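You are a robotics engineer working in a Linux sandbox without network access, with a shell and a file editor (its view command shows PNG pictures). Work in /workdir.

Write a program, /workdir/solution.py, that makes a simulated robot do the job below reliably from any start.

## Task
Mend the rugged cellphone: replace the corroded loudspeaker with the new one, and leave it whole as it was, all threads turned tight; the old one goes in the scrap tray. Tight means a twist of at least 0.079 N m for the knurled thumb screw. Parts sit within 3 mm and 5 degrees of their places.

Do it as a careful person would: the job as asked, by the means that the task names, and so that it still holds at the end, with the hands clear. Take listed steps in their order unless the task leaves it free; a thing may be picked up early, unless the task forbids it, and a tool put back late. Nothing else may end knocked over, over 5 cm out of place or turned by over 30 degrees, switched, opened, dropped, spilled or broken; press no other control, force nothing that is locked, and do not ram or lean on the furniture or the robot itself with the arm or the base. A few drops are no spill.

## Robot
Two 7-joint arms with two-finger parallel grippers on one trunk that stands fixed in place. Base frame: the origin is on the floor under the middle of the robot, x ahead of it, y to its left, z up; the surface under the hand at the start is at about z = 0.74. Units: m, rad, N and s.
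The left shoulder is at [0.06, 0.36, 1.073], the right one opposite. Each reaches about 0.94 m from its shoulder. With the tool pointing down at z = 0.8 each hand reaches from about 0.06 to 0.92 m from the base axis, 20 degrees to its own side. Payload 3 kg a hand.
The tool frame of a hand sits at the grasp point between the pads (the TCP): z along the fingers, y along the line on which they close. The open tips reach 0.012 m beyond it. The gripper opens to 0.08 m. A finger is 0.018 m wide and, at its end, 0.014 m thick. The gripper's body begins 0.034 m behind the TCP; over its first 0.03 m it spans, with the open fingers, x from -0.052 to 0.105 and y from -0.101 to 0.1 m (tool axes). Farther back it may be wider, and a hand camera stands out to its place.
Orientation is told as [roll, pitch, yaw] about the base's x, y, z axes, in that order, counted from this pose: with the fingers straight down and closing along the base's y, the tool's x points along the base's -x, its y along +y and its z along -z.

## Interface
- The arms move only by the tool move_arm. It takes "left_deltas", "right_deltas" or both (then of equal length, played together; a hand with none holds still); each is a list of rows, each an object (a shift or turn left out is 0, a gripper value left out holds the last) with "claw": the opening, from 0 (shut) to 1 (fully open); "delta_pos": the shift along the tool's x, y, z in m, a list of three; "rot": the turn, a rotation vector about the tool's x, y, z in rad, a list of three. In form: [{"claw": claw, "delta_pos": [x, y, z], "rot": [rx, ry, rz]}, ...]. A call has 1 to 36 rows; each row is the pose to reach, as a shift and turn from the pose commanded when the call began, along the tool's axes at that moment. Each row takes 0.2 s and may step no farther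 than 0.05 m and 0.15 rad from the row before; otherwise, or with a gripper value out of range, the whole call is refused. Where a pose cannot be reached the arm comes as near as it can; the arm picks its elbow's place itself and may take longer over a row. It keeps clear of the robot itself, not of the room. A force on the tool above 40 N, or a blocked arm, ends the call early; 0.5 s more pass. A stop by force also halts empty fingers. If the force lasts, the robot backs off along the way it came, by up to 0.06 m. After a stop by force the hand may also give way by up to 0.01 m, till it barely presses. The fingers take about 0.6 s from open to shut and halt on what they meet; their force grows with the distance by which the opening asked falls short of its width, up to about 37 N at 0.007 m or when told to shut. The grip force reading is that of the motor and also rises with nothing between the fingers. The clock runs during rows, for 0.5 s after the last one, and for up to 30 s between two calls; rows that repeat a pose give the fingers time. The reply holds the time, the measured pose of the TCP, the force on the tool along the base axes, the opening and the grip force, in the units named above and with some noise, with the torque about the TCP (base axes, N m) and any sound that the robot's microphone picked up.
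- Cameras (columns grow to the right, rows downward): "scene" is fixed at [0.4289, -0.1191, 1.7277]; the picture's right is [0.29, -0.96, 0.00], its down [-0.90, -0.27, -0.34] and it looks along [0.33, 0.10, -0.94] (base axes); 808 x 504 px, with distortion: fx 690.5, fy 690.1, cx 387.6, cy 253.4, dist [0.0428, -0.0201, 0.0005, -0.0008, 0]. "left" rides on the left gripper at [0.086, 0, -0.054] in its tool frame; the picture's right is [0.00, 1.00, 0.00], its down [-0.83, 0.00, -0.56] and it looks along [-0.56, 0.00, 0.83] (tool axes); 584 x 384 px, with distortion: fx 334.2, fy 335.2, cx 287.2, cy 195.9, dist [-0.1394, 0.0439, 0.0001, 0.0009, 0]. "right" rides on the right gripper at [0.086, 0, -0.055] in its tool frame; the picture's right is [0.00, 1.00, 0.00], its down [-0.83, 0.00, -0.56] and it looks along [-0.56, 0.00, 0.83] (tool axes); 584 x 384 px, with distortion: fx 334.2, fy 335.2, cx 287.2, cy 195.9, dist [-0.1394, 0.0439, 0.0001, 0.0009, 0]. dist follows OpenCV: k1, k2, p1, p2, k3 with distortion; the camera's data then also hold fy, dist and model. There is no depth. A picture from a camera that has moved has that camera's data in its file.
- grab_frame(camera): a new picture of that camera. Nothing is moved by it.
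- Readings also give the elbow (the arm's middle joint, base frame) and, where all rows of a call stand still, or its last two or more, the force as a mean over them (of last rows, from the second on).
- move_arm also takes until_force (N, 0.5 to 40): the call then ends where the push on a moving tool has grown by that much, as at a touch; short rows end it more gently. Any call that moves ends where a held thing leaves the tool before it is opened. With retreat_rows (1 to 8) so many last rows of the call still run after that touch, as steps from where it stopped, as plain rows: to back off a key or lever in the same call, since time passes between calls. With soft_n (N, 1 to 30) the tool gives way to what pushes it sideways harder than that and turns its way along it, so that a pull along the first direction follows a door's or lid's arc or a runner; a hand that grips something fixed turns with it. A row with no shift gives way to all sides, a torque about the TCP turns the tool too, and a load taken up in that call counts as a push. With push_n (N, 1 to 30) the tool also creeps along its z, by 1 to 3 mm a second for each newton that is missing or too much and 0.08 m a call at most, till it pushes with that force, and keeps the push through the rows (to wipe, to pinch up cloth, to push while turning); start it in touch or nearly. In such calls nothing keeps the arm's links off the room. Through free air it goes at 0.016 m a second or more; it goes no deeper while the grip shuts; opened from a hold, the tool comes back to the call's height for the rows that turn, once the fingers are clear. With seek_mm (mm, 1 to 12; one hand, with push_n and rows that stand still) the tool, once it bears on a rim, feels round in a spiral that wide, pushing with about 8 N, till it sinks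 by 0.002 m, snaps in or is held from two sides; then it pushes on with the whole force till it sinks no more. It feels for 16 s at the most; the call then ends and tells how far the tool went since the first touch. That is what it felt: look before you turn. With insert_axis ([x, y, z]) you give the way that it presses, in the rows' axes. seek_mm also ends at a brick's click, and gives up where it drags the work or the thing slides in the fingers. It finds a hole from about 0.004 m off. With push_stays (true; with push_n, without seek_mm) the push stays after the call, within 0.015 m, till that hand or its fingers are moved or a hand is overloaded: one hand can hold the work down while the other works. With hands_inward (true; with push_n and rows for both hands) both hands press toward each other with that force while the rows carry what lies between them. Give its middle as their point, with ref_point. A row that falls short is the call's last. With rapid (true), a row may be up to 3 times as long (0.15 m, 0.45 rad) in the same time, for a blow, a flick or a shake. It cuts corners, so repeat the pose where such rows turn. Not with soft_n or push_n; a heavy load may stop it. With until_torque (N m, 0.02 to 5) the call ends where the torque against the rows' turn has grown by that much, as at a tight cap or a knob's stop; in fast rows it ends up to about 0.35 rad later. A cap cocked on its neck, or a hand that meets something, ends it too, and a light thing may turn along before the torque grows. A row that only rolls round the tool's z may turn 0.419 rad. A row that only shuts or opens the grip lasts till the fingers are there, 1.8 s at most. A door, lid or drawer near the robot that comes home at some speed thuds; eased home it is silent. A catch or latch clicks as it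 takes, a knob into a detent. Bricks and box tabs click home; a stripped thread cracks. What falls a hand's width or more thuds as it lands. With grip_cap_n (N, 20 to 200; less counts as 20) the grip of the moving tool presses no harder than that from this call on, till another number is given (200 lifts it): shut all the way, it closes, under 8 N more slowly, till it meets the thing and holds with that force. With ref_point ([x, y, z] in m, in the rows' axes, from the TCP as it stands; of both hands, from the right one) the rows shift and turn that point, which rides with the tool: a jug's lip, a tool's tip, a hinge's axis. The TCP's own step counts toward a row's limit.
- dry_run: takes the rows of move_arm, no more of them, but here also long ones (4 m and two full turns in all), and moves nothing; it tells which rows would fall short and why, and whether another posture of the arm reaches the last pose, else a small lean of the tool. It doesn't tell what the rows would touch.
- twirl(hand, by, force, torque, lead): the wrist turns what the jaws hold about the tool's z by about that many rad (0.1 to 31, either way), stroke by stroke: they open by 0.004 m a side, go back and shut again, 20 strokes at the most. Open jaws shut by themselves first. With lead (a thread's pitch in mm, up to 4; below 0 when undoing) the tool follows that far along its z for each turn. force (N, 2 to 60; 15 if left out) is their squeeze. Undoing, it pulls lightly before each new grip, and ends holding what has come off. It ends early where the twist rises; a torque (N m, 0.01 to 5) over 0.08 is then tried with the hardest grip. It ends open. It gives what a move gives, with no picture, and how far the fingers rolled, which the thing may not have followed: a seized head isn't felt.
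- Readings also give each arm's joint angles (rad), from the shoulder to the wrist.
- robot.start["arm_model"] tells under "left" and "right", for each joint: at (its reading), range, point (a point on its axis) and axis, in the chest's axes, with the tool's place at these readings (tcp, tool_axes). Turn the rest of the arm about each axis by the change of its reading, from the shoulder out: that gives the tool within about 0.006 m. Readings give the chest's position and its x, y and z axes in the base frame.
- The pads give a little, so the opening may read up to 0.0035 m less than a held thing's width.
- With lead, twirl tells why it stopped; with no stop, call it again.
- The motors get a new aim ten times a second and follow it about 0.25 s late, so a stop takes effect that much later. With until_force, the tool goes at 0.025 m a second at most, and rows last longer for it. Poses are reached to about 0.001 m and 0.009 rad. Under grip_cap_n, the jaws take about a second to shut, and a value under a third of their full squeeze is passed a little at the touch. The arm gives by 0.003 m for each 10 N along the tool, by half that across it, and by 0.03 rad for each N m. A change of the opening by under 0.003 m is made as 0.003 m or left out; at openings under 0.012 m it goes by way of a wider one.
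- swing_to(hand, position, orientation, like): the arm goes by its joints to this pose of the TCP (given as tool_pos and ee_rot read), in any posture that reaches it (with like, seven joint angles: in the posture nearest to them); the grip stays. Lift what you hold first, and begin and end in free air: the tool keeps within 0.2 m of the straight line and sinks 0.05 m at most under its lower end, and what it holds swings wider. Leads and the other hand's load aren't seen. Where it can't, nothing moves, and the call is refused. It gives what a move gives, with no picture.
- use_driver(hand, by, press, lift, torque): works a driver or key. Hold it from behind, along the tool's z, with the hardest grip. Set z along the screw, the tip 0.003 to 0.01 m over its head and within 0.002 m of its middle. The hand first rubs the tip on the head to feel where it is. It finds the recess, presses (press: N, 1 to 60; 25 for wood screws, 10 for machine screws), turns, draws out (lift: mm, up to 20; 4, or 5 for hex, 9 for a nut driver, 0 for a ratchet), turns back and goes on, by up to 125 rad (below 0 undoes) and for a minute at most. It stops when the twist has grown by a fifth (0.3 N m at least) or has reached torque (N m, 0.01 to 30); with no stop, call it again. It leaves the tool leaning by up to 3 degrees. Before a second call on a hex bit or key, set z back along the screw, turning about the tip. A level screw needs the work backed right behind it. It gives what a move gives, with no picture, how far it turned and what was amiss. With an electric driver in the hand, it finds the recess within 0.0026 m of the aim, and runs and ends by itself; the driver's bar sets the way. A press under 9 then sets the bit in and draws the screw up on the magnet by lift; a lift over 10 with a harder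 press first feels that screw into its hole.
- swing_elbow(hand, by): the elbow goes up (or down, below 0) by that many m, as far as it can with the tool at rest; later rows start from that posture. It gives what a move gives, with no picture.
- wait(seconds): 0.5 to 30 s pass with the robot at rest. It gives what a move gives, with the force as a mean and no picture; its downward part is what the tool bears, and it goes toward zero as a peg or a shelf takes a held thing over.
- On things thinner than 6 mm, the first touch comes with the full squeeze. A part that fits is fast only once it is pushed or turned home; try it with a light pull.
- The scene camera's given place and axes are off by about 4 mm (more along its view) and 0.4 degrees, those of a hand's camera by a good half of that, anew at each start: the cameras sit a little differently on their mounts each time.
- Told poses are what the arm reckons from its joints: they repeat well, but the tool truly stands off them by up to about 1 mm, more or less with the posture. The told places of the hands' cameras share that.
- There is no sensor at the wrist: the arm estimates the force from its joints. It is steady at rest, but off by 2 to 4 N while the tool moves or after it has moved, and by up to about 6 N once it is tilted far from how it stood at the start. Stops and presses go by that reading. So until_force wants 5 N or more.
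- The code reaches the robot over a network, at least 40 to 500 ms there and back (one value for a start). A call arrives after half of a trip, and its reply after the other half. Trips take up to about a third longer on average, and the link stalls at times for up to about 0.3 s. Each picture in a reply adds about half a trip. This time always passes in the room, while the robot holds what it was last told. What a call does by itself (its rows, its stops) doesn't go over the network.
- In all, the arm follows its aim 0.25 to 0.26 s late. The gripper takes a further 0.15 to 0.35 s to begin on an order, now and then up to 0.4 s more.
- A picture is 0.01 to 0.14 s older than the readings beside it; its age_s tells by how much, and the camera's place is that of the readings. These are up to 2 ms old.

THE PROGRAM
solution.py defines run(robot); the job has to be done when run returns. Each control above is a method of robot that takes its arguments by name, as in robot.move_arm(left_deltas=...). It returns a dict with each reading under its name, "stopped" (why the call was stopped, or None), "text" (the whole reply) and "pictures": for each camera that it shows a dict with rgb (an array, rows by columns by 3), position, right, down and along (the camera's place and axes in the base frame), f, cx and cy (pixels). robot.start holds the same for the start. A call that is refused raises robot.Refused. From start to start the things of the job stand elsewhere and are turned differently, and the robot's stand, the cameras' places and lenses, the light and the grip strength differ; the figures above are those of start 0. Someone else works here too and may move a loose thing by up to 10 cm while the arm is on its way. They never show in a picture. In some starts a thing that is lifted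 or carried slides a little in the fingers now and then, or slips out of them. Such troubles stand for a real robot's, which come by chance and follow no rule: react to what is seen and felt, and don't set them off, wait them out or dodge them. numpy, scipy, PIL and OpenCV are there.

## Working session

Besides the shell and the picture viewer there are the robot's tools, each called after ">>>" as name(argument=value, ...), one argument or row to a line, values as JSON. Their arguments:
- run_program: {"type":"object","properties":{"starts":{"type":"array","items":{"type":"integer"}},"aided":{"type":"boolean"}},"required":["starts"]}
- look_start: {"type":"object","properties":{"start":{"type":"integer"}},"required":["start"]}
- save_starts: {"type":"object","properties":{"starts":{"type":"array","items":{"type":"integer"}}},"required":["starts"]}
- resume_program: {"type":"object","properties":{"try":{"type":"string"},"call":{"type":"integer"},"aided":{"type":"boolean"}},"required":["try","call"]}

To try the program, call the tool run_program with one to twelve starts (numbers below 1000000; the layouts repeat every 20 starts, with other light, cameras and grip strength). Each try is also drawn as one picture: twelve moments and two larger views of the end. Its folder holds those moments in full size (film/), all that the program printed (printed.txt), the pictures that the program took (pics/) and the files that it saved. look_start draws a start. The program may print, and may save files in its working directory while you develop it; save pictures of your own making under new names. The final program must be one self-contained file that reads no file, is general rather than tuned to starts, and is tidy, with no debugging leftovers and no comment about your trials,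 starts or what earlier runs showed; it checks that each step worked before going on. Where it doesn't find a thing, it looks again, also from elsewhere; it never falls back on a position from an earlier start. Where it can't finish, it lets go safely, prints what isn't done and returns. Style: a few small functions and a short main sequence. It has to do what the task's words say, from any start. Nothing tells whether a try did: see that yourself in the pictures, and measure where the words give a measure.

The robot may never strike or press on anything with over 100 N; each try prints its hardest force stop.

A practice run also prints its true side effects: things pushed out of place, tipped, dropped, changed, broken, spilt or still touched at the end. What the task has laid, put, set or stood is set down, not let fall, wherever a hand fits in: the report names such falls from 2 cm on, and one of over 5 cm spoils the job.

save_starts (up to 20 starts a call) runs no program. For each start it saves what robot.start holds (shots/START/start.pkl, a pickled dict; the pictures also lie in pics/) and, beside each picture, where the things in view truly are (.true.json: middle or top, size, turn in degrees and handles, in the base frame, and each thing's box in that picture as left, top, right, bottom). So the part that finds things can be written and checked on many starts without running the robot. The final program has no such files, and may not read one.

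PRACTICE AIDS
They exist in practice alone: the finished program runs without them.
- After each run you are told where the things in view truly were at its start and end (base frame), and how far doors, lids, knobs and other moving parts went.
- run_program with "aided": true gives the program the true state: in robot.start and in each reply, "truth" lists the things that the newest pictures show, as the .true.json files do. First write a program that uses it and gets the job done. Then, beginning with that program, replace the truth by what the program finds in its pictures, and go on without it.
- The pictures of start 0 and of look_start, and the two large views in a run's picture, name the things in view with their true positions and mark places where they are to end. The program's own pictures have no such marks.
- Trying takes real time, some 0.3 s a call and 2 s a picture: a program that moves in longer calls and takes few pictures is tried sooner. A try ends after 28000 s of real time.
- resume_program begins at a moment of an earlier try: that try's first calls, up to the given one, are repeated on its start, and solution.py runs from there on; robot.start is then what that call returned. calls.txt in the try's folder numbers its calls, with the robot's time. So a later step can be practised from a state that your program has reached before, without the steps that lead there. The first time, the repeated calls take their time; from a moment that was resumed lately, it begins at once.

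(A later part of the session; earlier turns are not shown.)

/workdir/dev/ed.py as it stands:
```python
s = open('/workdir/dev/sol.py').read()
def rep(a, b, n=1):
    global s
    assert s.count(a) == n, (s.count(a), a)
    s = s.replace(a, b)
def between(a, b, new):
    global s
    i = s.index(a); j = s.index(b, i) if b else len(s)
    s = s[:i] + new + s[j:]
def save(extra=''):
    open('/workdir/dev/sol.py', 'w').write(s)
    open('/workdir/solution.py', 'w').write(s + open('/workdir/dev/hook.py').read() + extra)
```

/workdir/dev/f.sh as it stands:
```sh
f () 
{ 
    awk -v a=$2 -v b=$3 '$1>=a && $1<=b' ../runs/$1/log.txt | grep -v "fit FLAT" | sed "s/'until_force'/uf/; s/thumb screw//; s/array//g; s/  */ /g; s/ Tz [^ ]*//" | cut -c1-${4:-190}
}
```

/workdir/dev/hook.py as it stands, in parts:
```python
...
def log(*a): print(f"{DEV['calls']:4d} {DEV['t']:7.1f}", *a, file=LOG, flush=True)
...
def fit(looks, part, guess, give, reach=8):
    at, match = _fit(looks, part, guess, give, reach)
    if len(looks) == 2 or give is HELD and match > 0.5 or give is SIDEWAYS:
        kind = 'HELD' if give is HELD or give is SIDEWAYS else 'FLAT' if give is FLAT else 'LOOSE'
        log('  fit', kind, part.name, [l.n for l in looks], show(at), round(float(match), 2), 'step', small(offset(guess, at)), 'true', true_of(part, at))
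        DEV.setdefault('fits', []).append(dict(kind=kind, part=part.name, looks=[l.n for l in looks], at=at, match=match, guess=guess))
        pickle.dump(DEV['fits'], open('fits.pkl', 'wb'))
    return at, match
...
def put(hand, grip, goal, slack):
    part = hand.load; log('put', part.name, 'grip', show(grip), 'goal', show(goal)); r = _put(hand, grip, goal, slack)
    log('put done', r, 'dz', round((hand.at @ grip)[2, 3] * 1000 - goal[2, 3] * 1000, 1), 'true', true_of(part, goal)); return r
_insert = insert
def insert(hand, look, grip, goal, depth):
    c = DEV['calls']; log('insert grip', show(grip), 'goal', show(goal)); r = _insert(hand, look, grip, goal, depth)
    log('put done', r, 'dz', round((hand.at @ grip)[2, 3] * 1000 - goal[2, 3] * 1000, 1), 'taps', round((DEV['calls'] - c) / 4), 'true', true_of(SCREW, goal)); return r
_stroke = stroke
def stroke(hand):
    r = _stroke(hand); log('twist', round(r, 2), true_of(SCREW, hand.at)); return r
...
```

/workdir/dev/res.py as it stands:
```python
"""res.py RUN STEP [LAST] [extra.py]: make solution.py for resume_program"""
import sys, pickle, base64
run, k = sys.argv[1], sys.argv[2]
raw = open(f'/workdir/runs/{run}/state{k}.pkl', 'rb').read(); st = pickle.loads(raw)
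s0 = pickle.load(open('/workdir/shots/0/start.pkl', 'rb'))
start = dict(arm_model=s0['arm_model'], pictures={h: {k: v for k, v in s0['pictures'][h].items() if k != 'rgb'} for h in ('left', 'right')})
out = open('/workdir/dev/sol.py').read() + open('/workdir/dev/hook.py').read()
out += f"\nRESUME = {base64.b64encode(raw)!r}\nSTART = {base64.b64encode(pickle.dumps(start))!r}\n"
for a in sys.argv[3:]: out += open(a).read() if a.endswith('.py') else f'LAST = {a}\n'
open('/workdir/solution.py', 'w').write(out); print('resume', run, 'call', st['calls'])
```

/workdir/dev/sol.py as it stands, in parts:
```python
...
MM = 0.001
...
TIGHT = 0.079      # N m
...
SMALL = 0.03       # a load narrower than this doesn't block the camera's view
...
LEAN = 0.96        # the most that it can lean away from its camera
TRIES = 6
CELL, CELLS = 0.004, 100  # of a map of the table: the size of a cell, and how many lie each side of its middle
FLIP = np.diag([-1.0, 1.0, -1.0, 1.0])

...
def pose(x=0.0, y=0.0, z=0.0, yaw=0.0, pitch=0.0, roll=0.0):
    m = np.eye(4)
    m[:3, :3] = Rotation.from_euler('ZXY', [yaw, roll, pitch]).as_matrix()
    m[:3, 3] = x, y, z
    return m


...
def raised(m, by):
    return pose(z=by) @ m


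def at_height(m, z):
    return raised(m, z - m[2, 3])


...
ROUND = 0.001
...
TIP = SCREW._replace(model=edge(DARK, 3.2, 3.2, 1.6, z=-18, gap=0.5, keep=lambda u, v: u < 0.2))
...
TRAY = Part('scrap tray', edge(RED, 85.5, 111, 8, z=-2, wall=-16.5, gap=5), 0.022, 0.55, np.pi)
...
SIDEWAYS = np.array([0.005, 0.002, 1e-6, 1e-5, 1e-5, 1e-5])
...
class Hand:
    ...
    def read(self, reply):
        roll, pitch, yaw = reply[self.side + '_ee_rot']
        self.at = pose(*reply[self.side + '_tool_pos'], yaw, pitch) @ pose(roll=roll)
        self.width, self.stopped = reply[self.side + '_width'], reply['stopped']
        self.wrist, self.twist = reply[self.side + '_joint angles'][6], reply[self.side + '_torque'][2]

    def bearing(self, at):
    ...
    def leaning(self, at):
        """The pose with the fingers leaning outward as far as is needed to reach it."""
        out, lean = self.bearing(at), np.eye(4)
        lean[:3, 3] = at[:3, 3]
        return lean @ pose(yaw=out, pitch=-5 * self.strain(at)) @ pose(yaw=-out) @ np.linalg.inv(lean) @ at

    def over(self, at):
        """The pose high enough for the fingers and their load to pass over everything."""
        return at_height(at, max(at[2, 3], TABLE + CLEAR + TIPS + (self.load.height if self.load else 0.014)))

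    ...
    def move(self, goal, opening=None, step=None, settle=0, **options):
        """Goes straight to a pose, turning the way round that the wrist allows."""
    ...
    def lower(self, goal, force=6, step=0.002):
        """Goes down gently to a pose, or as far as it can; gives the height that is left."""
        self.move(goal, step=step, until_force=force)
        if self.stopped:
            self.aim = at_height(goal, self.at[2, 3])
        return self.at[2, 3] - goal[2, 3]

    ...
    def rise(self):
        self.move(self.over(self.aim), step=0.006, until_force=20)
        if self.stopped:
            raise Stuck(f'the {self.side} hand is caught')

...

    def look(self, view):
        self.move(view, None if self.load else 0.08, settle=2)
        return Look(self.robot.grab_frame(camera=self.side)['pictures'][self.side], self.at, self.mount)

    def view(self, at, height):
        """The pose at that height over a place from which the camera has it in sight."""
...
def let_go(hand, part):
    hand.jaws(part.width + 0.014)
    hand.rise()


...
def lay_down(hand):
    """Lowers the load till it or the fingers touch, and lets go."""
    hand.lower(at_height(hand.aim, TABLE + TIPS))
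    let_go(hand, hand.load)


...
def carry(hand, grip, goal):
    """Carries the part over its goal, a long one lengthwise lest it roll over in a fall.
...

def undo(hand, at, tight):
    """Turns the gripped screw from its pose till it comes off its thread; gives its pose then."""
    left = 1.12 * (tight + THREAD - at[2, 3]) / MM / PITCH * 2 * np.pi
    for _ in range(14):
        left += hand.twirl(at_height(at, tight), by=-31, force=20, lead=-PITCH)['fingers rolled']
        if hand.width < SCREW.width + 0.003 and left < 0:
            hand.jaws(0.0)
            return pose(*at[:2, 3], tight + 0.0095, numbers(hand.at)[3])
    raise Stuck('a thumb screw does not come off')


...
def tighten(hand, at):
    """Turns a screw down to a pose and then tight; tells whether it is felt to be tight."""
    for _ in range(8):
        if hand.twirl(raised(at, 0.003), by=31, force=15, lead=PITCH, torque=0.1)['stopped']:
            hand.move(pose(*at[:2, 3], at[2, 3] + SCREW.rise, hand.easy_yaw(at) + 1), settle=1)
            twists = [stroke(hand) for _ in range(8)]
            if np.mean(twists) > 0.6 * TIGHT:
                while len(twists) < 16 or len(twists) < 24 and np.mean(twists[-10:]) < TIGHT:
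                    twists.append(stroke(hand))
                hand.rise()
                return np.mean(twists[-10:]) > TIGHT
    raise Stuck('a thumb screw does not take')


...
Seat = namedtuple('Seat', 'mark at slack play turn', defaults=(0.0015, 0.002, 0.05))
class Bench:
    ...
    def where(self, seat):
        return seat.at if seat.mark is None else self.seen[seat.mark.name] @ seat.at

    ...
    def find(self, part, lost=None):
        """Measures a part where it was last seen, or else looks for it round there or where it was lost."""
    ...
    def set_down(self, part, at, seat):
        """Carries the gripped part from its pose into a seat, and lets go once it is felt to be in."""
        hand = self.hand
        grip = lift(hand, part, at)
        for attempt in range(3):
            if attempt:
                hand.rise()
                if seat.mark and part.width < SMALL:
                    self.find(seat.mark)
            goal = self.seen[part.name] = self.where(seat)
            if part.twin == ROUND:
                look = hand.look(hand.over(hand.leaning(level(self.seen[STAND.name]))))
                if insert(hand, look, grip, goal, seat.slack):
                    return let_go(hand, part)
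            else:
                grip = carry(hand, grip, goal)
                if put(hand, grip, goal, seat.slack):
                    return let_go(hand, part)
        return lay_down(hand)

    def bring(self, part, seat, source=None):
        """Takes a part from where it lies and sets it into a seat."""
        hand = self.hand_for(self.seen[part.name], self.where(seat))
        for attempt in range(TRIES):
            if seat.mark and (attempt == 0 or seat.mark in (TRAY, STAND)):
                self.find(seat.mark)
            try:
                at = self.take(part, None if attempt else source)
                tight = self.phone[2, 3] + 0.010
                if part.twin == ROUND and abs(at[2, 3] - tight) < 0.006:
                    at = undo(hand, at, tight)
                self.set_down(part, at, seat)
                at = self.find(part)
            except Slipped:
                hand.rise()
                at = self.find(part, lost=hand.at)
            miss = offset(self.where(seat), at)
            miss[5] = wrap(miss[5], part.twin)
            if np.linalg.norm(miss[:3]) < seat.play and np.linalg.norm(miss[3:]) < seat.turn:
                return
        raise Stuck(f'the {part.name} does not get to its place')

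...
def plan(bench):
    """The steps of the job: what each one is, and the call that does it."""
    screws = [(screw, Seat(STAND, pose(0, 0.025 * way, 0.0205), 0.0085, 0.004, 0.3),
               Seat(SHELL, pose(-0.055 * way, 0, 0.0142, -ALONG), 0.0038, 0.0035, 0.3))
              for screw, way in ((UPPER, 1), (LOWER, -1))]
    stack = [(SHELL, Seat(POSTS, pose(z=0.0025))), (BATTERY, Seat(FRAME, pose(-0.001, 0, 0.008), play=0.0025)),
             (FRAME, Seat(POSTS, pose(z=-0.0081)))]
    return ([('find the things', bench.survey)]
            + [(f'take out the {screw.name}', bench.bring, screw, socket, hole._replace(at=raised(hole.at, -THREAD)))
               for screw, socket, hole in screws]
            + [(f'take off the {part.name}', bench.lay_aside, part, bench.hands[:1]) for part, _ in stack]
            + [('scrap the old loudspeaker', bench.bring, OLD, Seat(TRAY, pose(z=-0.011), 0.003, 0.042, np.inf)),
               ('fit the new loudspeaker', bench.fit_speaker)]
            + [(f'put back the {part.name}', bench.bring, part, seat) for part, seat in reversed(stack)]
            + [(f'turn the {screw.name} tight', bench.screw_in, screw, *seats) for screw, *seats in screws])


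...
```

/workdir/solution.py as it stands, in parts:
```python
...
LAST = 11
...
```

```bash
cd /workdir/dev; cp sol.py sol_v3.py; python - <<'E'
from ed import *
rep("""        self.wrist, self.twist = reply[self.side + '_joint angles'][6], reply[self.side + '_torque'][2]
""", """        self.swivel, self.wrist = reply[self.side + '_joint angles'][2::4]
        self.twist = reply[self.side + '_torque'][2]
""")
rep("""    def look(self, view):
        self.move(""", """    def look(self, view):
        \"\"\"Takes a picture from a pose. An elbow that has sagged is raised first, lest the shoulder wind up.\"\"\"
        if abs(self.swivel) > 0.35:
            self.read(self.robot.swing_elbow(hand=self.side, by=0.2))
        self.move(""")
between("def insert(", "def undo(", '''def point(hand, grip, phone):
    """The held screw's pose in the hand, by its tip as seen against the bare table beside the phone."""
    look = hand.look(hand.over(pose(phone[0, 3] - 0.02, phone[1, 3] + 0.13)))
    at, match = fit([look], TIP, look.hand @ grip, SIDEWAYS, 14)
    return np.linalg.inv(look.hand) @ at if match > TIP.least else grip


def insert(hand, grip, goal, depth):
    """Feels for a hole with light taps of the held screw. Tells whether it went in, and its pose in the hand."""
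    least = depth
    for x, y in TAPS:
        down = hand.leaning(goal @ pose(x, y) @ np.linalg.inv(grip))
        hand.move(at_height(down, hand.aim[2, 3]))
        hand.lower(raised(down, depth + 0.001))
        sunk = depth + 0.005 - hand.lower(raised(down, -0.005), step=0.001)
        if not hand.stopped or sunk > 0.55 * depth:
            return bool(hand.stopped), grip
        hand.move(raised(hand.aim, max(sunk, 0) + 0.004))
        least = min(least, sunk)
        if least < -0.002:
            break
    return False, raised(grip, least)


''')
rep("TRIES = 6\n", "TRIES = 6\nTAPS = np.array([(0, 0), (-2, 0), (2, 0), (-1, 2), (-1, -2), (1, -2), (1, 2), (4, 0), (-4, 0)]) * 0.52 * MM\n")
between("        for attempt in range(3):\n            if attempt:\n                hand.rise()", "    def bring(", '''        for attempt in range(4):
            if attempt:
                hand.rise()
                if seat.mark and part.width < SMALL:
                    self.find(seat.mark)
            goal = self.seen[part.name] = self.where(seat)
            if part.twin == ROUND:
                seated, grip = insert(hand, point(hand, grip, self.phone), goal, seat.slack)
            else:
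                grip = carry(hand, grip, goal)
                seated = put(hand, grip, goal, seat.slack)
            if seated:
                return let_go(hand, part)
        return lay_down(hand)

''')
rep("Seat(TRAY, pose(z=-0.011), 0.003, 0.042, np.inf)", "Seat(TRAY, pose(z=-0.011), 0.005, 0.042, np.inf)")
rep("""                while len(twists) < 16 or len(twists) < 24 and np.mean(twists[-10:]) < TIGHT:
                    twists.append(stroke(hand))
                hand.rise()
                return np.mean(twists[-10:]) > TIGHT
""", """                while len(twists) < 16 or len(twists) < 28 and np.mean(twists[6:]) < TIGHT:
                    twists.append(stroke(hand))
                hand.rise()
                return np.mean(twists[6:]) > TIGHT
""")
h = open('hook.py').read()
h = h.replace("def insert(hand, look, grip, goal, depth):", "def insert(hand, grip, goal, depth):").replace("_insert(hand, look, grip, goal, depth)", "_insert(hand, grip, goal, depth)").replace("""    log('put done', r, 'dz', round((hand.at @ grip)[2, 3] * 1000 - goal[2, 3] * 1000, 1), 'taps'""", """    log('put done', r[0], 'dz', round((hand.at @ grip)[2, 3] * 1000 - goal[2, 3] * 1000, 1), 'taps'""")
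open('hook.py', 'w').write(h)
save()
E
grep -E "put done|=== step|anyhow" ../runs/035_start85/log.txt | sed -n 11,20p | cut -c1-210; grep -E "put done|=== step|anyhow" ../runs/035_start90/log.txt | sed -n '6,7p;23,27p' | cut -c1-210; python res.py 035_start90 2 7
```

```text
 174   669.5 put done True dz 0.2 true [658, 212, 743, -90.0, 0]
 180   676.9 === step 6 scrap the old loudspeaker
 197   712.2 put done True dz -0.3 true [589, -181, 748, 0.0, 0]
 205   720.9 === step 7 fit the new loudspeaker
 221   749.1 put done True dz 0.7 true [658, 33, 765, -90.0, 0]
 227   755.7 === step 8 put back the inner frame
 241   773.6 anyhow inner frame [72, 73, 74] [(1.15, array([645.1, 293.0, 742.1, -91.7,   0.0,  -0.2])), (1.15, array([645.1, 293.0, 742.1, -91.7,   0.0,  -0.2]))] true [645, 293, 743, -92.0, 0]
 258   829.9 put done True dz -0.9 true [658, 60, 771, -90.0, 0]
 264   836.5 === step 9 put back the battery
 283   869.3 put done True dz -0.6 true [658, 61, 774, -90.0, 0]
 112   553.8 === step 3 take off the rear shell
 129   591.4 put done True dz 0.4 true [484, 109, 750, 0.0, 0]
 305   952.9 === step 10 put back the rear shell
 317   968.5 anyhow rear shell [92, 93, 94] [(1.12, array([458.1, 126.2, 759.5,  -3.5,   0.2,  -0.3])), (1.12, array([458.1, 126.2, 759.5,  -3.5,   0.2,  -0.2]))] true [458, 126, 750, -4.0, 0]
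 332  1011.6 put done True dz -0.1 true [608, 109, 771, -90.0, 0]
 338  1018.0 === step 11 turn the upper thumb screw tight
 355  1049.9 put done True dz -0.0 taps 1 true [608, 165, 787, 79.0, 0]
resume 035_start90 call 78
```

>>> resume_program(
  try="035_start90",
  call=78,
  aided=true,
)

```text
start 90: the program ran to its end; ended at 826 s after 178 calls; force stops 0; side effects: none; picture: runs/038_start90/film.png
truly, at the start (base frame, m): new loudspeaker middle [0.752, -0.025, 0.755], turned -57.0 degrees; yellow rear shell middle [0.608, 0.11, 0.771], turned -90.0 degrees; knurled thumb screw middle [0.608, 0.165, 0.782], turned -90.0 degrees; knurled thumb screw middle [0.608, 0.055, 0.782], turned -90.0 degrees; scrap tray top [0.538, -0.13, 0.744], turned -90.0 degrees; scrap tray middle [0.538, -0.13, 0.751], turned -90.0 degrees; rugged cellphone middle [0.608, 0.11, 0.766], turned -90.0 degrees; screw stand middle [0.688, 0.31, 0.746], turned -90.0 degrees; spare part rest middle [0.752, -0.025, 0.746], turned -57.0 degrees
truly, at the end (base frame, m): new loudspeaker middle [0.608, 0.083, 0.764], turned -90.0 degrees; grey inner frame middle [0.5, 0.209, 0.743], turned -43.0 degrees; blue battery middle [0.503, 0.018, 0.744], turned 41.0 degrees; yellow rear shell middle [0.458, 0.127, 0.75], turned 1.0 degrees; knurled thumb screw middle [0.688, 0.334, 0.753], turned 79.0 degrees; knurled thumb screw middle [0.688, 0.286, 0.753], turned -98.0 degrees; corroded loudspeaker middle [0.538, -0.13, 0.747], turned 180.0 degrees; scrap tray top [0.538, -0.13, 0.744], turned -90.0 degrees; screw stand middle [0.688, 0.31, 0.746], turned -90.0 degrees; scrap tray middle [0.538, -0.13, 0.751], turned -90.0 degrees; rugged cellphone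 middle [0.608, 0.11, 0.766], turned -90.0 degrees; module board middle [0.603, -0.675, 0.746], turned -90.0 degrees
calls 256 looks 46 t 825.4
```

```bash
cd /workdir/dev; grep -B1 -A1 "swing" ../runs/038_start90/log.txt | grep -E "swing|move_" | sed -E 's/ +/ /g; s/ F .* g [0-9.]+//' | cut -c1-200; grep -c "out of reach" ../runs/038_start90/log.txt; python sm.py 038
```

```text
 100 529.6 move_ l 2 {'until_force': 20} [608.2 56.5 812.1 101.1 0.3 0.1] J [ 54 39 -26 26 113] 
 101 530.8 swing l 0 {'by': 0.2} [608.3 56.8 811.8 101.1 0.3 0.1] J [ 46 37 -18 18 118] ['left hand out of reach, approached as far as the arm can: row 1']
 102 536.5 move_ l 25 [588.6 240.6 811.6 0.3 0.0 -0.1] J [17 25 -4 4 10] 
 149 630.1 move_ l 18 [504.4 19.3 800.8 41.7 0.0 0.0] J [ 73 34 -33 35 56] 
 150 631.5 swing l 0 {'by': 0.2} [504.8 19.4 801.2 42.2 0.0 0.1] J [ 52 29 -13 13 70] ['left hand out of reach, approached as far as the arm can: row 1']
 151 632.8 move_ l 3 [504.7 19.3 801.0 41.3 0.0 0.1] J [ 51 29 -13 13 69] 
 172 672.6 move_ l 19 [500.6 210.5 795.9 -43.2 0.0 0.0] J [ 43 21 -21 23 -41] 
 173 673.6 swing l 0 {'by': 0.2} [500.6 210.5 795.6 -43.2 0.1 0.0] J [ 43 21 -21 23 -41] ['left hand out of reach, approached as far as the arm can: row 1']
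 174 674.9 move_ l 3 [500.6 210.5 795.6 -42.7 0.1 0.0] J [ 43 21 -21 23 -40] 
 179 685.6 move_ l 10 {'until_force': 20} [500.9 209.8 807.4 -42.8 0.0 0.0] J [ 44 19 -22 20 -38] 
 180 686.5 swing l 0 {'by': 0.2} [501.0 209.9 807.3 -42.8 0.0 0.0] J [ 44 19 -22 20 -38] ['left hand out of reach, approached as far as the arm can: row 1']
 181 688.0 move_ l 4 [473.0 181.3 827.2 -42.7 0.0 0.0] J [ 50 14 -24 15 -30] 
 183 689.4 swing l 0 {'by': 0.2} [473.0 181.3 827.1 -42.8 0.0 0.0] J [ 50 14 -24 15 -30] ['left hand out of reach, approached as far as the arm can: row 1']
 184 691.0 move_ l 4 [500.8 209.7 807.5 -42.8 0.1 0.0] J [ 43 19 -21 20 -38] 
 186 692.3 swing l 0 {'by': 0.2} [500.8 209.7 807.5 -42.8 0.1 0.0] J [ 43 19 -21 20 -38] ['left hand out of reach, approached as far as the arm can: row 1']
 187 697.4 move_ l 22 [ 540.9 -92.2 827.4 -179.8 -0.1 0.2] J [ 36 38 8 -7 -132] 
 212 746.2 move_ r 16 [567.5 83.3 825.3 90.5 0.2 0.2] J [ 20 43 24 -24 -35] 
 214 747.8 swing r 0 {'by': 0.2} [567.4 83.1 825.2 90.4 0.1 0.2] J [ 26 42 17 -17 -39] ['right hand out of reach, approached as far as the arm can: row 1']
 215 749.3 move_ r 4 [607.2 82.6 807.6 90.0 0.1 0.2] J [ 25 48 16 -17 -42] 
 232 786.7 move_ r 25 [718.1 -44.5 827.2 120.7 -0.1 0.1] J [ 9 52 23 -22 -84] 
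 234 788.3 swing r 0 {'by': 0.2} [717.9 -44.1 827.0 120.7 -0.1 0.1] J [ 16 50 13 -12 -89] ['right hand out of reach, approached as far as the arm can: row 1']
 235 789.8 move_ r 4 [752.7 -23.5 807.3 122.8 0.2 0.0] J [ 18 61 12 -13 -91] 
8
038_start90 g37 |2 ok2.0 |3 HELD@127:0.87[-0.1,-0.1,4.2,0.0,0.1,0.3] ok0.4 |4 HELD@152:1.0[1.0,-0.1,3.6,0.0,-0.3,0.2] ok-0.2 |5 ok0.6 |6 ok0.0 |7 SLIP@224 any(z755,t0) low@236:loudspeaker=0.72 ok-0.1
```

```bash
cd /workdir/dev; python - <<'E'
from ed import *
rep("abs(self.swivel) > 0.35", "abs(self.swivel) > 0.4")
save("RANDOM = [3, 4, 5, 6, 7, 8, 9, 10]; LAST = 10\n")
E
```

```text
(no output)
```

>>> run_program(
  starts=[92,93,94,95,96,97,98,99],
  aided=true,
)

```text
start 92: the program ran to its end; ended at 1509 s after 598 calls; force stops 1, the hardest at 40 N; side effects: none; picture: runs/039_start92/film.png
truly, at the start (base frame, m): new loudspeaker middle [0.694, -0.214, 0.755], turned -61.0 degrees; yellow rear shell middle [0.658, 0.06, 0.771], turned -90.0 degrees; knurled thumb screw middle [0.658, 0.115, 0.782], turned -90.0 degrees; knurled thumb screw middle [0.658, 0.005, 0.782], turned -90.0 degrees; scrap tray top [0.588, -0.18, 0.744], turned -90.0 degrees; scrap tray middle [0.588, -0.18, 0.751], turned -90.0 degrees; spare part rest middle [0.694, -0.214, 0.746], turned -61.0 degrees; rugged cellphone middle [0.658, 0.06, 0.766], turned -90.0 degrees; screw stand middle [0.738, 0.26, 0.746], turned -90.0 degrees
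truly, at the end (base frame, m): yellow rear shell middle [0.658, 0.059, 0.771], turned -90.0 degrees; knurled thumb screw middle [0.738, 0.236, 0.753], turned -105.0 degrees; corroded loudspeaker middle [0.589, -0.18, 0.747], turned 180.0 degrees; scrap tray top [0.588, -0.18, 0.744], turned -90.0 degrees; scrap tray middle [0.588, -0.18, 0.751], turned -90.0 degrees; spare part rest middle [0.694, -0.214, 0.746], turned -61.0 degrees; screw stand middle [0.738, 0.26, 0.746], turned -90.0 degrees
calls 598 looks 171 t 1508.5

start 93: the program ran to its end; ended at 1605 s after 600 calls; force stops 0; side effects: none; picture: runs/039_start93/film.png
truly, at the start (base frame, m): new loudspeaker middle [0.692, -0.131, 0.755], turned -94.0 degrees; yellow rear shell middle [0.608, 0.11, 0.771], turned -90.0 degrees; knurled thumb screw middle [0.608, 0.165, 0.782], turned -90.0 degrees; knurled thumb screw middle [0.608, 0.055, 0.782], turned -90.0 degrees; scrap tray top [0.561, -0.072, 0.744], turned -133.0 degrees; rugged cellphone middle [0.608, 0.11, 0.766], turned -90.0 degrees; scrap tray middle [0.561, -0.072, 0.751], turned -133.0 degrees; spare part rest middle [0.692, -0.131, 0.746], turned -94.0 degrees; screw stand middle [0.688, 0.31, 0.746], turned -90.0 degrees; leaflet middle [0.893, 0.043, 0.873], turned -79.0 degrees
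truly, at the end (base frame, m): yellow rear shell middle [0.608, 0.109, 0.771], turned -90.0 degrees; knurled thumb screw middle [0.687, 0.333, 0.753], turned 80.0 degrees; knurled thumb screw middle [0.686, 0.285, 0.754], turned -96.0 degrees; corroded loudspeaker middle [0.561, -0.072, 0.747], turned -43.0 degrees; scrap tray top [0.561, -0.072, 0.744], turned -133.0 degrees; screw stand middle [0.686, 0.309, 0.746], turned -91.0 degrees; black thumb nut middle [0.503, 0.686, 0.753], turned -90.0 degrees; module board middle [0.603, -0.675, 0.746], turned -90.0 degrees; rugged cellphone middle [0.608, 0.11, 0.766], turned -90.0 degrees; scrap tray middle [0.561, -0.072, 0.751], turned -133.0 degrees; spare part rest middle [0.692, -0.131, 0.746], turned -94.0 degrees
calls 600 looks 170 t 1604.4

start 94: the program ran to its end; ended at 1571 s after 695 calls; force stops 1, the hardest at 40 N; side effects: none; picture: runs/039_start94/film.png
truly, at the start (base frame, m): new loudspeaker middle [0.753, -0.029, 0.755], turned -109.0 degrees; yellow rear shell middle [0.608, 0.06, 0.771], turned -90.0 degrees; knurled thumb screw middle [0.608, 0.115, 0.782], turned -90.0 degrees; knurled thumb screw middle [0.608, 0.005, 0.782], turned -90.0 degrees; scrap tray top [0.56, -0.104, 0.744], turned -170.0 degrees; scrap tray middle [0.56, -0.104, 0.751], turned -170.0 degrees; screw stand middle [0.688, 0.26, 0.746], turned -90.0 degrees; spare part rest middle [0.753, -0.029, 0.746], turned -109.0 degrees; rugged cellphone middle [0.608, 0.06, 0.766], turned -90.0 degrees; leaflet middle [0.934, 0.002, 0.873], turned -84.0 degrees
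truly, at the end (base frame, m): new loudspeaker middle [0.608, 0.033, 0.764], turned -90.0 degrees; grey inner frame middle [0.549, 0.07, 0.751], turned -90.0 degrees; blue battery middle [0.606, 0.06, 0.772], turned -89.0 degrees; yellow rear shell middle [0.46, 0.058, 0.75], turned 7.0 degrees; knurled thumb screw middle [0.688, 0.284, 0.753], turned -81.0 degrees; knurled thumb screw middle [0.688, 0.236, 0.753], turned -98.0 degrees; corroded loudspeaker middle [0.56, -0.106, 0.747], turned -82.0 degrees; scrap tray top [0.561, -0.105, 0.744], turned -171.0 degrees; screw stand middle [0.688, 0.26, 0.746], turned -90.0 degrees; scrap tray middle [0.561, -0.105, 0.751], turned -171.0 degrees; module board middle [0.603, -0.725, 0.746], turned -90.0 degrees; rugged cellphone middle [0.608, 0.06, 0.766], turned -90.0 degrees
Stopped, as the battery does not get to its place. Not done: put back the battery; put back the rear shell
calls 695 looks 191 t 1570.4

start 95: the program ran to its end; ended at 1868 s after 636 calls; force stops 3, the hardest at 40 N; side effects: none; picture: runs/039_start95/film.png
truly, at the start (base frame, m): new loudspeaker middle [0.72, 0.048, 0.755], turned -85.0 degrees; yellow rear shell middle [0.658, 0.21, 0.771], turned -90.0 degrees; knurled thumb screw middle [0.658, 0.265, 0.782], turned -90.0 degrees; knurled thumb screw middle [0.658, 0.155, 0.782], turned -90.0 degrees; scrap tray top [0.613, 0.042, 0.744], turned -98.0 degrees; scrap tray middle [0.613, 0.042, 0.751], turned -98.0 degrees; rugged cellphone middle [0.658, 0.21, 0.766], turned -90.0 degrees; screw stand middle [0.738, 0.41, 0.746], turned -90.0 degrees; spare part rest middle [0.72, 0.048, 0.746], turned -85.0 degrees; leaflet middle [0.917,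 0.252, 0.873], turned -78.0 degrees
truly, at the end (base frame, m): new loudspeaker middle [0.72, 0.048, 0.755], turned -85.0 degrees; grey inner frame middle [0.584, 0.577, 0.743], turned -85.0 degrees; blue battery middle [0.543, 0.29, 0.744], turned -40.0 degrees; yellow rear shell middle [0.509, 0.203, 0.75], turned 5.0 degrees; knurled thumb screw middle [0.737, 0.433, 0.753], turned -101.0 degrees; knurled thumb screw middle [0.737, 0.385, 0.753], turned -97.0 degrees; corroded loudspeaker middle [0.648, 0.098, 0.75], turned -102.0 degrees; scrap tray top [0.613, 0.042, 0.744], turned -98.0 degrees; rugged cellphone middle [0.658, 0.21, 0.766], turned -90.0 degrees; module board middle [0.653, -0.575, 0.746], turned -90.0 degrees; screw stand middle [0.737, 0.409, 0.746], turned -91.0 degrees
Stopped, as the corroded loudspeaker cannot be gripped. Not done: scrap the old loudspeaker; fit the new loudspeaker; put back the inner frame; put back the battery; put back the rear shell
calls 636 looks 182 t 1867.7

start 96: the program ran to its end; ended at 954 s after 350 calls; force stops 0; side effects: none; picture: runs/039_start96/film.png
truly, at the start (base frame, m): new loudspeaker middle [0.732, -0.062, 0.755], turned -85.0 degrees; yellow rear shell middle [0.658, 0.06, 0.771], turned -90.0 degrees; knurled thumb screw middle [0.658, 0.115, 0.782], turned -90.0 degrees; knurled thumb screw middle [0.658, 0.005, 0.782], turned -90.0 degrees; scrap tray top [0.588, -0.18, 0.744], turned -90.0 degrees; scrap tray middle [0.588, -0.18, 0.751], turned -90.0 degrees; spare part rest middle [0.732, -0.062, 0.746], turned -85.0 degrees; rugged cellphone middle [0.658, 0.06, 0.766], turned -90.0 degrees; screw stand middle [0.738, 0.26, 0.746], turned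 -90.0 degrees; leaflet middle [0.943, 0.051, 0.873], turned -79.0 degrees
truly, at the end (base frame, m): new loudspeaker middle [0.662, 0.048, 0.775], turned -90.0 degrees; grey inner frame middle [0.55, 0.156, 0.743], turned -41.0 degrees; blue battery middle [0.554, -0.031, 0.744], turned 41.0 degrees; yellow rear shell middle [0.543, 0.059, 0.75], turned 0.0 degrees; knurled thumb screw middle [0.738, 0.285, 0.754], turned -89.0 degrees; knurled thumb screw middle [0.738, 0.237, 0.753], turned -100.0 degrees; corroded loudspeaker middle [0.589, -0.18, 0.747], turned 0.0 degrees; scrap tray top [0.588, -0.18, 0.744], turned -90.0 degrees; scrap tray middle [0.588, -0.18, 0.751], turned -90.0 degrees; screw stand middle [0.738, 0.261, 0.746], turned -90.0 degrees; rugged cellphone middle [0.658, 0.08, 0.77], turned -90.0 degrees
Stopped, as there is no room to lay a part down. Not done: fit the new loudspeaker; put back the inner frame; put back the battery; put back the rear shell
calls 350 looks 105 t 954.0

start 97: the program ran to its end; ended at 1996 s after 676 calls; force stops 4, the hardest at 41 N; side effects: none; picture: runs/039_start97/film.png
truly, at the start (base frame, m): new loudspeaker middle [0.633, -0.158, 0.755], turned -89.0 degrees; yellow rear shell middle [0.608, 0.11, 0.771], turned -90.0 degrees; knurled thumb screw middle [0.608, 0.165, 0.782], turned -90.0 degrees; knurled thumb screw middle [0.608, 0.055, 0.782], turned -90.0 degrees; scrap tray top [0.538, -0.13, 0.744], turned -90.0 degrees; screw stand middle [0.688, 0.31, 0.746], turned -90.0 degrees; rugged cellphone middle [0.608, 0.11, 0.766], turned -90.0 degrees; scrap tray middle [0.538, -0.13, 0.751], turned -90.0 degrees; spare part rest middle [0.633, -0.158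, 0.746], turned -89.0 degrees; leaflet middle [0.881, 0.172, 0.873], turned -100.0 degrees
truly, at the end (base frame, m): new loudspeaker middle [0.633, -0.158, 0.755], turned -89.0 degrees; grey inner frame middle [0.477, 0.466, 0.743], turned -73.0 degrees; blue battery middle [0.498, 0.01, 0.744], turned 38.0 degrees; yellow rear shell middle [0.475, 0.109, 0.75], turned -2.0 degrees; knurled thumb screw middle [0.688, 0.334, 0.753], turned -79.0 degrees; knurled thumb screw middle [0.688, 0.286, 0.753], turned -95.0 degrees; corroded loudspeaker middle [0.545, 0.028, 0.743], turned -100.0 degrees; scrap tray top [0.538, -0.13, 0.744], turned -90.0 degrees; screw stand middle [0.688, 0.31, 0.746], turned -90.0 degrees; black thumb nut middle [0.503, 0.686, 0.753], turned -90.0 degrees; scrap tray middle [0.538, -0.13, 0.751], turned -90.0 degrees; spare part rest middle [0.633, -0.158, 0.746], turned -89.0 degrees; module board middle [0.603, -0.675, 0.746], turned -90.0 degrees; rugged cellphone middle [0.608, 0.11, 0.766], turned -90.0 degrees
Stopped, as the corroded loudspeaker cannot be gripped. Not done: scrap the old loudspeaker; fit the new loudspeaker; put back the inner frame; put back the battery; put back the rear shell
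calls 676 looks 175 t 1995.5

start 98: the program ran to its end; ended at 1440 s after 523 calls; force stops 0; side effects: none; picture: runs/039_start98/film.png
truly, at the start (base frame, m): new loudspeaker middle [0.784, 0.036, 0.755], turned -95.0 degrees; yellow rear shell middle [0.708, 0.16, 0.771], turned -90.0 degrees; knurled thumb screw middle [0.708, 0.215, 0.782], turned -90.0 degrees; knurled thumb screw middle [0.708, 0.105, 0.782], turned -90.0 degrees; scrap tray top [0.67, 0.012, 0.744], turned 80.0 degrees; scrap tray middle [0.67, 0.012, 0.751], turned 80.0 degrees; rugged cellphone middle [0.708, 0.16, 0.766], turned -90.0 degrees; spare part rest middle [0.784, 0.036, 0.746], turned -95.0 degrees; screw stand middle [0.788, 0.36, 0.746], turned -90.0 degrees
truly, at the end (base frame, m): yellow rear shell middle [0.708, 0.16, 0.771], turned -90.0 degrees; knurled thumb screw middle [0.787, 0.384, 0.753], turned -103.0 degrees; knurled thumb screw middle [0.787, 0.336, 0.753], turned -98.0 degrees; corroded loudspeaker middle [0.671, 0.011, 0.747], turned -23.0 degrees; scrap tray top [0.67, 0.012, 0.744], turned 80.0 degrees; module board middle [0.703, -0.625, 0.746], turned -90.0 degrees; screw stand middle [0.788, 0.36, 0.746], turned -90.0 degrees; rugged cellphone middle [0.708, 0.16, 0.766], turned -90.0 degrees; black thumb nut middle [0.603, 0.736, 0.753], turned -90.0 degrees
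calls 523 looks 154 t 1440.3

start 99: the program ran to its end; ended at 1524 s after 614 calls; force stops 1, the hardest at 40 N; side effects: none; picture: runs/039_start99/film.png
truly, at the start (base frame, m): new loudspeaker middle [0.683, -0.061, 0.755], turned -84.0 degrees; yellow rear shell middle [0.608, 0.06, 0.771], turned -90.0 degrees; knurled thumb screw middle [0.608, 0.115, 0.782], turned -90.0 degrees; knurled thumb screw middle [0.608, 0.005, 0.782], turned -90.0 degrees; scrap tray top [0.567, -0.123, 0.744], turned 167.0 degrees; scrap tray middle [0.567, -0.123, 0.751], turned 167.0 degrees; screw stand middle [0.688, 0.26, 0.746], turned -90.0 degrees; rugged cellphone middle [0.608, 0.06, 0.766], turned -90.0 degrees; spare part rest middle [0.683, -0.061, 0.746], turned -84.0 degrees
truly, at the end (base frame, m): yellow rear shell middle [0.608, 0.059, 0.771], turned -90.0 degrees; knurled thumb screw middle [0.688, 0.284, 0.753], turned -80.0 degrees; knurled thumb screw middle [0.687, 0.236, 0.753], turned -96.0 degrees; corroded loudspeaker middle [0.567, -0.123, 0.747], turned 77.0 degrees; scrap tray top [0.567, -0.123, 0.744], turned 167.0 degrees; screw stand middle [0.687, 0.26, 0.746], turned -90.0 degrees; scrap tray middle [0.567, -0.123, 0.751], turned 167.0 degrees; red clamp bar middle [0.618, 0.72, 0.757], turned -90.0 degrees; clamp rest middle [0.603, 0.72, 0.746], turned -90.0 degrees; module board middle [0.603, -0.725, 0.746], turned -90.0 degrees; rugged cellphone middle [0.608, 0.06, 0.766], turned -90.0 degrees
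calls 614 looks 175 t 1523.7
```

```bash
cd /workdir/dev; python sm.py 039 | sed 's/ HELD@[0-9]*:[01][.0-9]*\[[^]]*\]//g' | cut -c1-1100
```

```text
039_start92 g37 |0 |1 ok2.1 |2 ok2.6 |3 DROP@132 any(z785,t8) ok0.1 |4 DROP@178 any(z762,t42) any(z762,t42) NOGRIP@198 any(z762,t42) NOGRIP@208 drag@210 any(z755,t24) ok-0.7 |5 DROP@254 any(z757,t15) NOGRIP@275 NOGRIP@283 drag@285 ok0.6 |6 DROP@325 any(z752,t35) low@337:loudspeaker=0.72 low@345:loudspeaker=0.66 NOGRIP@349 low@354:loudspeaker=0.71 NOGRIP@359 drag@361 any(z743,t0) NOGRIP@381 drag@383 ok0.4 |7 DROP@423 any(z743,t0) ok0.1 |8 DROP@471 any(z753,t11) ok-0.1 |9 DROP@518 any(z750,t11) ok-0.7 |10 DROP@565 any(z767,t16) ok0.0
039_start93 g38 |0 |1 ok1.2 |2 ok-0.6x2 |3 DROP@135 any(z775,t22) low@146:shell=0.57 any(z775,t22) ok0.7 |4 DROP@193 any(z778,t7) ok-0.5 |5 DROP@238 any(z757,t16) NOGRIP@259 NOGRIP@267 drag@269 ok0.3 |6 DROP@309 any(z755,t0) NOGRIP@333 NOGRIP@341 drag@343 ok0.0 |7 DROP@381 any(z743,t0) ok0.6 |8 DROP@429 any(z758,t17) NOGRIP@449 NOGRIP@457 drag@459 seek[-1.5,0.8,-3.8] ok-0.1 |9 DROP@501 any(z751,t13) ok-0.3 |10 DROP@549 any(z770,t18) ok0.4 ok0.4
039_start94 g35 |0 |1 ok0.6 |2 ok2.0 |3 DROP@129 any(z771,t18) ok0.2 |4 DROP@174 any(z762,t34) NOGRIP@195 NOGRIP@204 drag@207 any(z744,t0) NOGRIP@230 drag@232 ok-0.4 |5 any(z771,t17) ok-0.4 |6 DROP@305 any(z749,t43) low@316:loudspeaker=0.74 low@324:loudspeaker=0.75 ok-0.2 low@339:loudspeaker=0.51 |7 DROP@356 any(z743,t0) seek[-1.1,-0.8,0.1] ok0.4 |8 DROP@404 any(z782,t14) any(z782,t14) ok-0.1 |9 DROP@457 any(z761,t33) NOGRIP@477 NOGRIP@486 drag@489 any(z744,t0) NOGRIP@513 drag@515 FAIL@535:-2.9 FAIL@540:-3.0 FAIL@545:-3.1 FAIL@550:-3.1 FAIL@569:-3.0 FAIL@574:-2.8 FAIL@579:-3.0 FAIL@584:-3.0 FAIL@603:-3.0 FAIL@608:-3.2 FAIL@613:-3.0 FAIL@618:-2.8 FAIL@637:-3.0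 FAIL@642:-3.0 FAIL@647:-3.0 FAIL@652:-3.0 FAIL@671:-2.8 FAIL@676:-2.8 FAIL@681:-3.0 FAIL@686:-2.9
     Stopped, as the battery does not get to its place. Not done: put back the battery; put back the rear shell
039_start95 g31 |0 |1 ok-0.1 |2 ok-0.5 |3 DROP@131 any(z776,t24) low@143:shell=0.59 any(z776,t24) seek[-0.4,3.4,-2.2] FAIL@169:6.9 ok0.3 |4 DROP@193 any(z763,t37) any(z763,t37) NOGRIP@214 any(z763,t38) NOGRIP@224 drag@226 any(z744,t0) NOGRIP@244 drag@246 ok-0.0 |5 DROP@282 any(z780,t14) any(z780,t14) low@299:frame=0.71 ok0.4 |6 DROP@333 any(z750,t90) any(z750,t90) low@351:loudspeaker=0.38 low@353:loudspeaker=0.45 any(z750,t90) any(z750,t90) any(z750,t90) NOGRIP@383 any(z750,t90) low@396:loudspeaker=0.47 low@402:loudspeaker=0.42 low@405:loudspeaker=0.49 any(z750,t90) low@417:loudspeaker=0.53 low@419:loudspeaker=0.45 any(z750,t90) low@431:loudspeaker=0.63 NOGRIP@436 drag@438 low@447:loudspeaker=0.5 any low@458:loudspeaker=0.74 NOGRIP@462 drag@464 low@473:loudspeaker=0.75 NOGRIP@478 drag@480 any low@500:loudspeaker=0.76 NOGRIP@505 drag@507 any(z750,t90) low@525:loudspeaker=0.65 NOGRIP@530 drag@532 low@541:loudspeaker=0.62 NOGRIP@546 drag@548 low@557:loudspeaker=0.66 NOGRIP@562 drag@564 low@574:loudspeaker=0.68 NOGRIP@579 drag@582 low@591:loudspeaker=0.67 NOGRIP@596 drag@598 low@606:loud
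     Stopped, as the corroded loudspeaker cannot be gripped. Not done: scrap the old loudspeaker; fit the new loudspeaker; put back the
039_start96 g41 |0 |1 ok2.3 |2 ok1.8 |3 DROP@130 any(z750,t0) |4 DROP@155 any(z744,t0) ok-0.4 |5 DROP@199 any(z755,t14) ok1.8 |6 DROP@245 any(z743,t0) ok0.3 |7 DROP@296 any(z768,t15) NOGRIP@317 NOGRIP@325 drag@328 low@338:loudspeaker=0.31 any(z775,t88)
     Stopped, as there is no room to lay a part down. Not done: fit the new loudspeaker; put back the inner frame; put back the battery
039_start97 g39 |0 |1 ok0.5x2 |2 ok3.0x2 |3 DROP@139 any(z771,t18) ok0.1 |4 DROP@186 any(z763,t37) any(z763,t37) NOGRIP@207 any(z763,t38) NOGRIP@217 drag@219 any(z753,t21) NOGRIP@237 drag@240 low@248:battery=0.59 any(z744,t0) ok-0.5 |5 DROP@286 any(z760,t19) NOGRIP@306 NOGRIP@314 drag@316 low@326:frame=0.52 any(z753,t11) low@340:frame=0.75 NOGRIP@344 drag@346 any(z754,t12) ok0.9 |6 DROP@395 any(z747,t17) NOGRIP@419 NOGRIP@427 drag@429 any(z743,t0) NOGRIP@450 drag@452 any(z743,t0) low@469:loudspeaker=0.45 low@471:loudspeaker=0.64 NOGRIP@475 drag@477 any(z743,t0) any(z743,t0) low@506:loudspeaker=0.53 any(z743,t0) low@517:loudspeaker=0.68 NOGRIP@522 drag@525 low@536:loudspeaker=0.66 NOGRIP@541 drag@544 low@556:loudspeaker=0.62 NOGRIP@561 drag@565 low@576:loudspeaker=0.63 NOGRIP@582 drag@585 low@597:loudspeaker=0.61 NOGRIP@603 drag@607 low@618:loudspeaker=0.62 NOGRIP@624 drag@628 low@639:loudspeaker=0.62 NOGRIP@645 drag@649 low@661:loudspeaker=0.69 NOGRIP@666 drag@669
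     Stopped, as the corroded loudspeaker cannot be gripped. Not done: scrap the old loudspeaker; fit the new loudspeaker; put back the
039_start98 g37 |0 |1 ok2.6 |2 ok3.1 |3 DROP@127 any(z776,t25) ok-0.1 |4 DROP@172 any(z751,t12) ok-0.5 |5 DROP@217 any(z763,t26) ok-0.1 |6 DROP@262 any(z747,t0) |7 DROP@285 any(z748,t0) NOGRIP@305 NOGRIP@313 drag@315 NOGRIP@327 drag@329 ok0.2 seek[-1.6,-0.1,-1.7] ok0.5 |8 DROP@393 any(z763,t26) low@405:frame=0.69 low@409:frame=0.69 SLIP@417 any(z771,t0) |9 DROP@444 any(z754,t17) ok-0.9 |10 DROP@490 any(z779,t27) ok-0.2
039_start99 g35 |0 |1 ok2.3 |2 ok3.1x2 |3 DROP@132 any(z750,t0) |4 DROP@156 any(z750,t20) NOGRIP@177 NOGRIP@185 drag@187 low@197:battery=0.45 any(z744,t0) ok-0.5 |5 DROP@247 any(z770,t36) any(z770,t36) any(z770,t36) any(z770,t36) tumble@297 ok-0.1 |6 DROP@334 any(z743,t180) ok0.4 low@369:loudspeaker=0.54 |7 DROP@385 any(z750,t25) NOGRIP@404 ok0.3 |8 low@430:frame=0.42 any(z743,t0) DROP@449 any(z743,t0) ok0.4 |9 DROP@499 any(z754,t17) NOGRIP@519 NOGRIP@527 drag@529 any(z744,t0) ok-0.5 |10 DROP@581 any(z772,t20) ok-0.1
```

```bash
cd /workdir/dev; g() { awk -v a=$2 -v b=$3 '$1>=a && $1<=b' ../runs/$1/log.txt | grep -E "anyhow|LOOSE|grasp|drag|push_n|STOP|DROP|tumble" | sed -E "s/array//g; s/ +/ /g; s/ J \[[^]]*\]//; s/ Tz [^ ]*//; s/step \[[^]]*\]//; s/corroded loudspeaker/OLD/; s/'until_force'/uf/; s/, \([0-9.]+, \(\[[^]]*\]\)\)//" | cut -c1-${4:-170}; }; declare -f g >> f.sh; g 039_start97 395 527
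```

```text
 395 1245.2 DROPPED OLD hand [590.0 29.7 800.5 -67.8 -0.3 -0.1] true [540, 46, 747, -104.0, 17]
 403 1258.5 anyhow OLD [112, 113, 114] [(1.15, ([539.9, 46.4, 751.4, 74.5, 12.5, 6.4]))] true [540, 46, 747, -104.0, 17]
 407 1278.7 fit LOOSE OLD [115, 116] [540.0 47.4 750.2 73.7 14.6 5.8] 0.95  true [540, 46, 747, -104.0, 17]
 411 1285.2 fit LOOSE scrap tray [117, 118] [ 537.6 -129.9 761.8 -0.3 -0.6 -0.1] 0.9  true [538, -130, 751, -90.0, 0]
 415 1291.8 fit LOOSE OLD [119, 120] [539.9 47.5 750.6 73.5 14.9 5.4] 0.9  true [540, 46, 747, -104.0, 17]
 417 1299.0 move_ l 25 {uf: 8} [542.2 50.4 775.9 74.8 14.6 5.3] F [-0.1 -0.3 0.6] w 0.0418 g 0.2 STOP 
 419 1302.3 grasp NOGRIP OLD [541.3 49.4 759.2 73.5 14.9 5.4] true [540, 46, 747, -104.0, 17]
 423 1306.6 fit LOOSE OLD [121, 122] [539.9 47.2 750.6 73.6 14.8 5.3] 0.88  true [540, 46, 747, -104.0, 17]
 425 1313.9 move_ l 25 {uf: 8} [543.1 50.6 775.7 75.2 14.5 5.5] F [ 1.0 -0.3 -1.5] w 0.0418 g 0.1 STOP 
 427 1317.2 grasp NOGRIP OLD [541.4 49.2 759.3 73.6 14.8 5.3] true [540, 46, 747, -104.0, 17]
 429 1320.7 drag [539.9 47.2 750.6 73.6 14.8 5.3] [563.9 -20.8 740.0 -0.0 0.0 0.0]
 432 1332.3 move_ l 3 {uf: 6} [540.4 47.5 758.7 73.6 -0.1 0.2] F [0.1 0.1 2.6] w 0.0 g 29.5 STOP 
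 433 1336.8 move_ l 25 {'push_n': 7} [543.5 31.2 759.3 75.1 -0.9 1.6] F [-4.1 -0.6 0.0] w 0.0 g 0.0 STOP ['stops so far: 1, the hardest at 41 N', 'stopped in row 17 (left
 442 1350.6 anyhow OLD [125, 126, 127] [(1.25, ([542.9, 32.9, 748.0, 74.2, -0.3, -0.2]))] true [543, 33, 743, -106.0, 0]
 446 1371.3 fit LOOSE OLD [128, 129] [543.2 33.8 746.4 73.6 -0.5 -0.9] 0.95  true [543, 33, 743, -106.0, 0]
 448 1379.3 move_ l 25 {uf: 8} [543.3 33.1 764.0 74.1 0.0 0.1] F [ 0.8 -0.5 -0.9] w 0.0418 g 0.1 STOP ['stops so far: 1, the hardest at 41 N']
 450 1383.1 grasp NOGRIP OLD [543.2 33.8 755.4 74.0 -0.0 -0.0] true [543, 33, 743, -106.0, 0]
 452 1386.6 drag [543.2 33.8 746.4 74.0 -0.0 -0.0] [563.2 -22.2 740.0 -0.0 0.0 0.0]
 455 1398.2 move_ l 3 {uf: 6} [543.2 33.6 759.0 74.1 -0.3 0.1] F [ 0.0 -0.9 -0.4] w 0.0 g 28.9 STOP ['stops so far: 1, the hardest at 41 N']
 456 1402.1 move_ l 25 {'push_n': 7} [540.5 26.0 759.9 75.4 -1.2 1.5] F [ 0.0 -0.4 -2.7] w 0.0026 g 0.0 STOP ['stops so far: 2, the hardest at 41 N', 'stopped in row 13 (
 465 1416.3 anyhow OLD [132, 133, 134] [(1.3, ([543.8, 27.3, 747.3, 75.8, -0.8, -0.4]))] true [544, 28, 743, -104.0, 0]
 469 1436.6 fit LOOSE OLD [135, 136] [552.6 29.6 744.5 84.2 12.0 13.4] 0.45  true [544, 28, 743, -104.0, 0]
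 471 1438.9 fit LOOSE OLD [135, 137] [546.1 31.4 745.1 83.8 14.6 11.8] 0.64  true [544, 28, 743, -104.0, 0]
 473 1446.4 move_ l 25 {uf: 8} [549.3 34.9 772.5 86.6 14.3 12.2] F [ 1.4 -2.0 1.3] w 0.0418 g 0.1 STOP ['stops so far: 2, the hardest at 41 N']
 475 1449.8 grasp NOGRIP OLD [548.1 33.5 753.6 83.8 14.6 11.8] true [544, 28, 743, -104.0, 0]
 477 1453.7 drag [546.1 31.4 745.1 83.8 14.6 11.8] [554.1 -28.6 740.0 -0.0 0.0 0.0]
 479 1464.1 move_ l 25 {uf: 6} [546.1 30.8 763.7 80.2 0.0 -0.1] F [-0.2 -0.6 -0.3] w 0.0 g 28.1 STOP ['stops so far: 2, the hardest at 41 N']
 480 1470.0 move_ l 25 {'push_n': 7} [552.5 -18.4 752.0 80.0 0.0 0.0] F [1.1 3.9 5.3] w 0.0 g 28.3 
 489 1484.6 anyhow OLD [140, 141, 142] [(1.3, ([544.1, 27.2, 748.1, 80.1, -1.3, -0.1]))] true [545, 28, 743, -100.0, 0]
 495 1507.0 anyhow OLD [143, 144, 145] [(1.33, ([544.0, 27.2, 748.8, 80.5, -0.9, 0.7]))] true [545, 28, 743, -100.0, 0]
 506 1544.0 fit LOOSE OLD [147, 148] [500.9 130.2 763.9 85.7 27.7 -2.7] 0.53  true None
 512 1554.0 anyhow OLD [149, 150, 151] [(1.33, ([544.0, 27.0, 748.8, 80.4, -0.9, 1.0]))] true [545, 28, 743, -100.0, 0]
 517 1570.5 fit LOOSE OLD [152, 153] [474.8 239.2 742.0 132.8 15.8 -6.9] 0.68  true None
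 520 1580.3 move_ l 3 {uf: 8} [471.8 240.8 759.6 140.5 15.8 -6.6] F [1.2 0.0 2.1] w 0.0418 g 0.1 STOP ['stops so far: 2, the hardest at 41 N']
 522 1584.3 grasp NOGRIP OLD [472.4 240.3 750.6 132.8 15.8 -6.9] true None
 525 1593.3 drag [474.8 239.2 742.0 132.8 15.8 -6.9] [438.8 271.2 740.0 -0.0 0.0 0.0]
```

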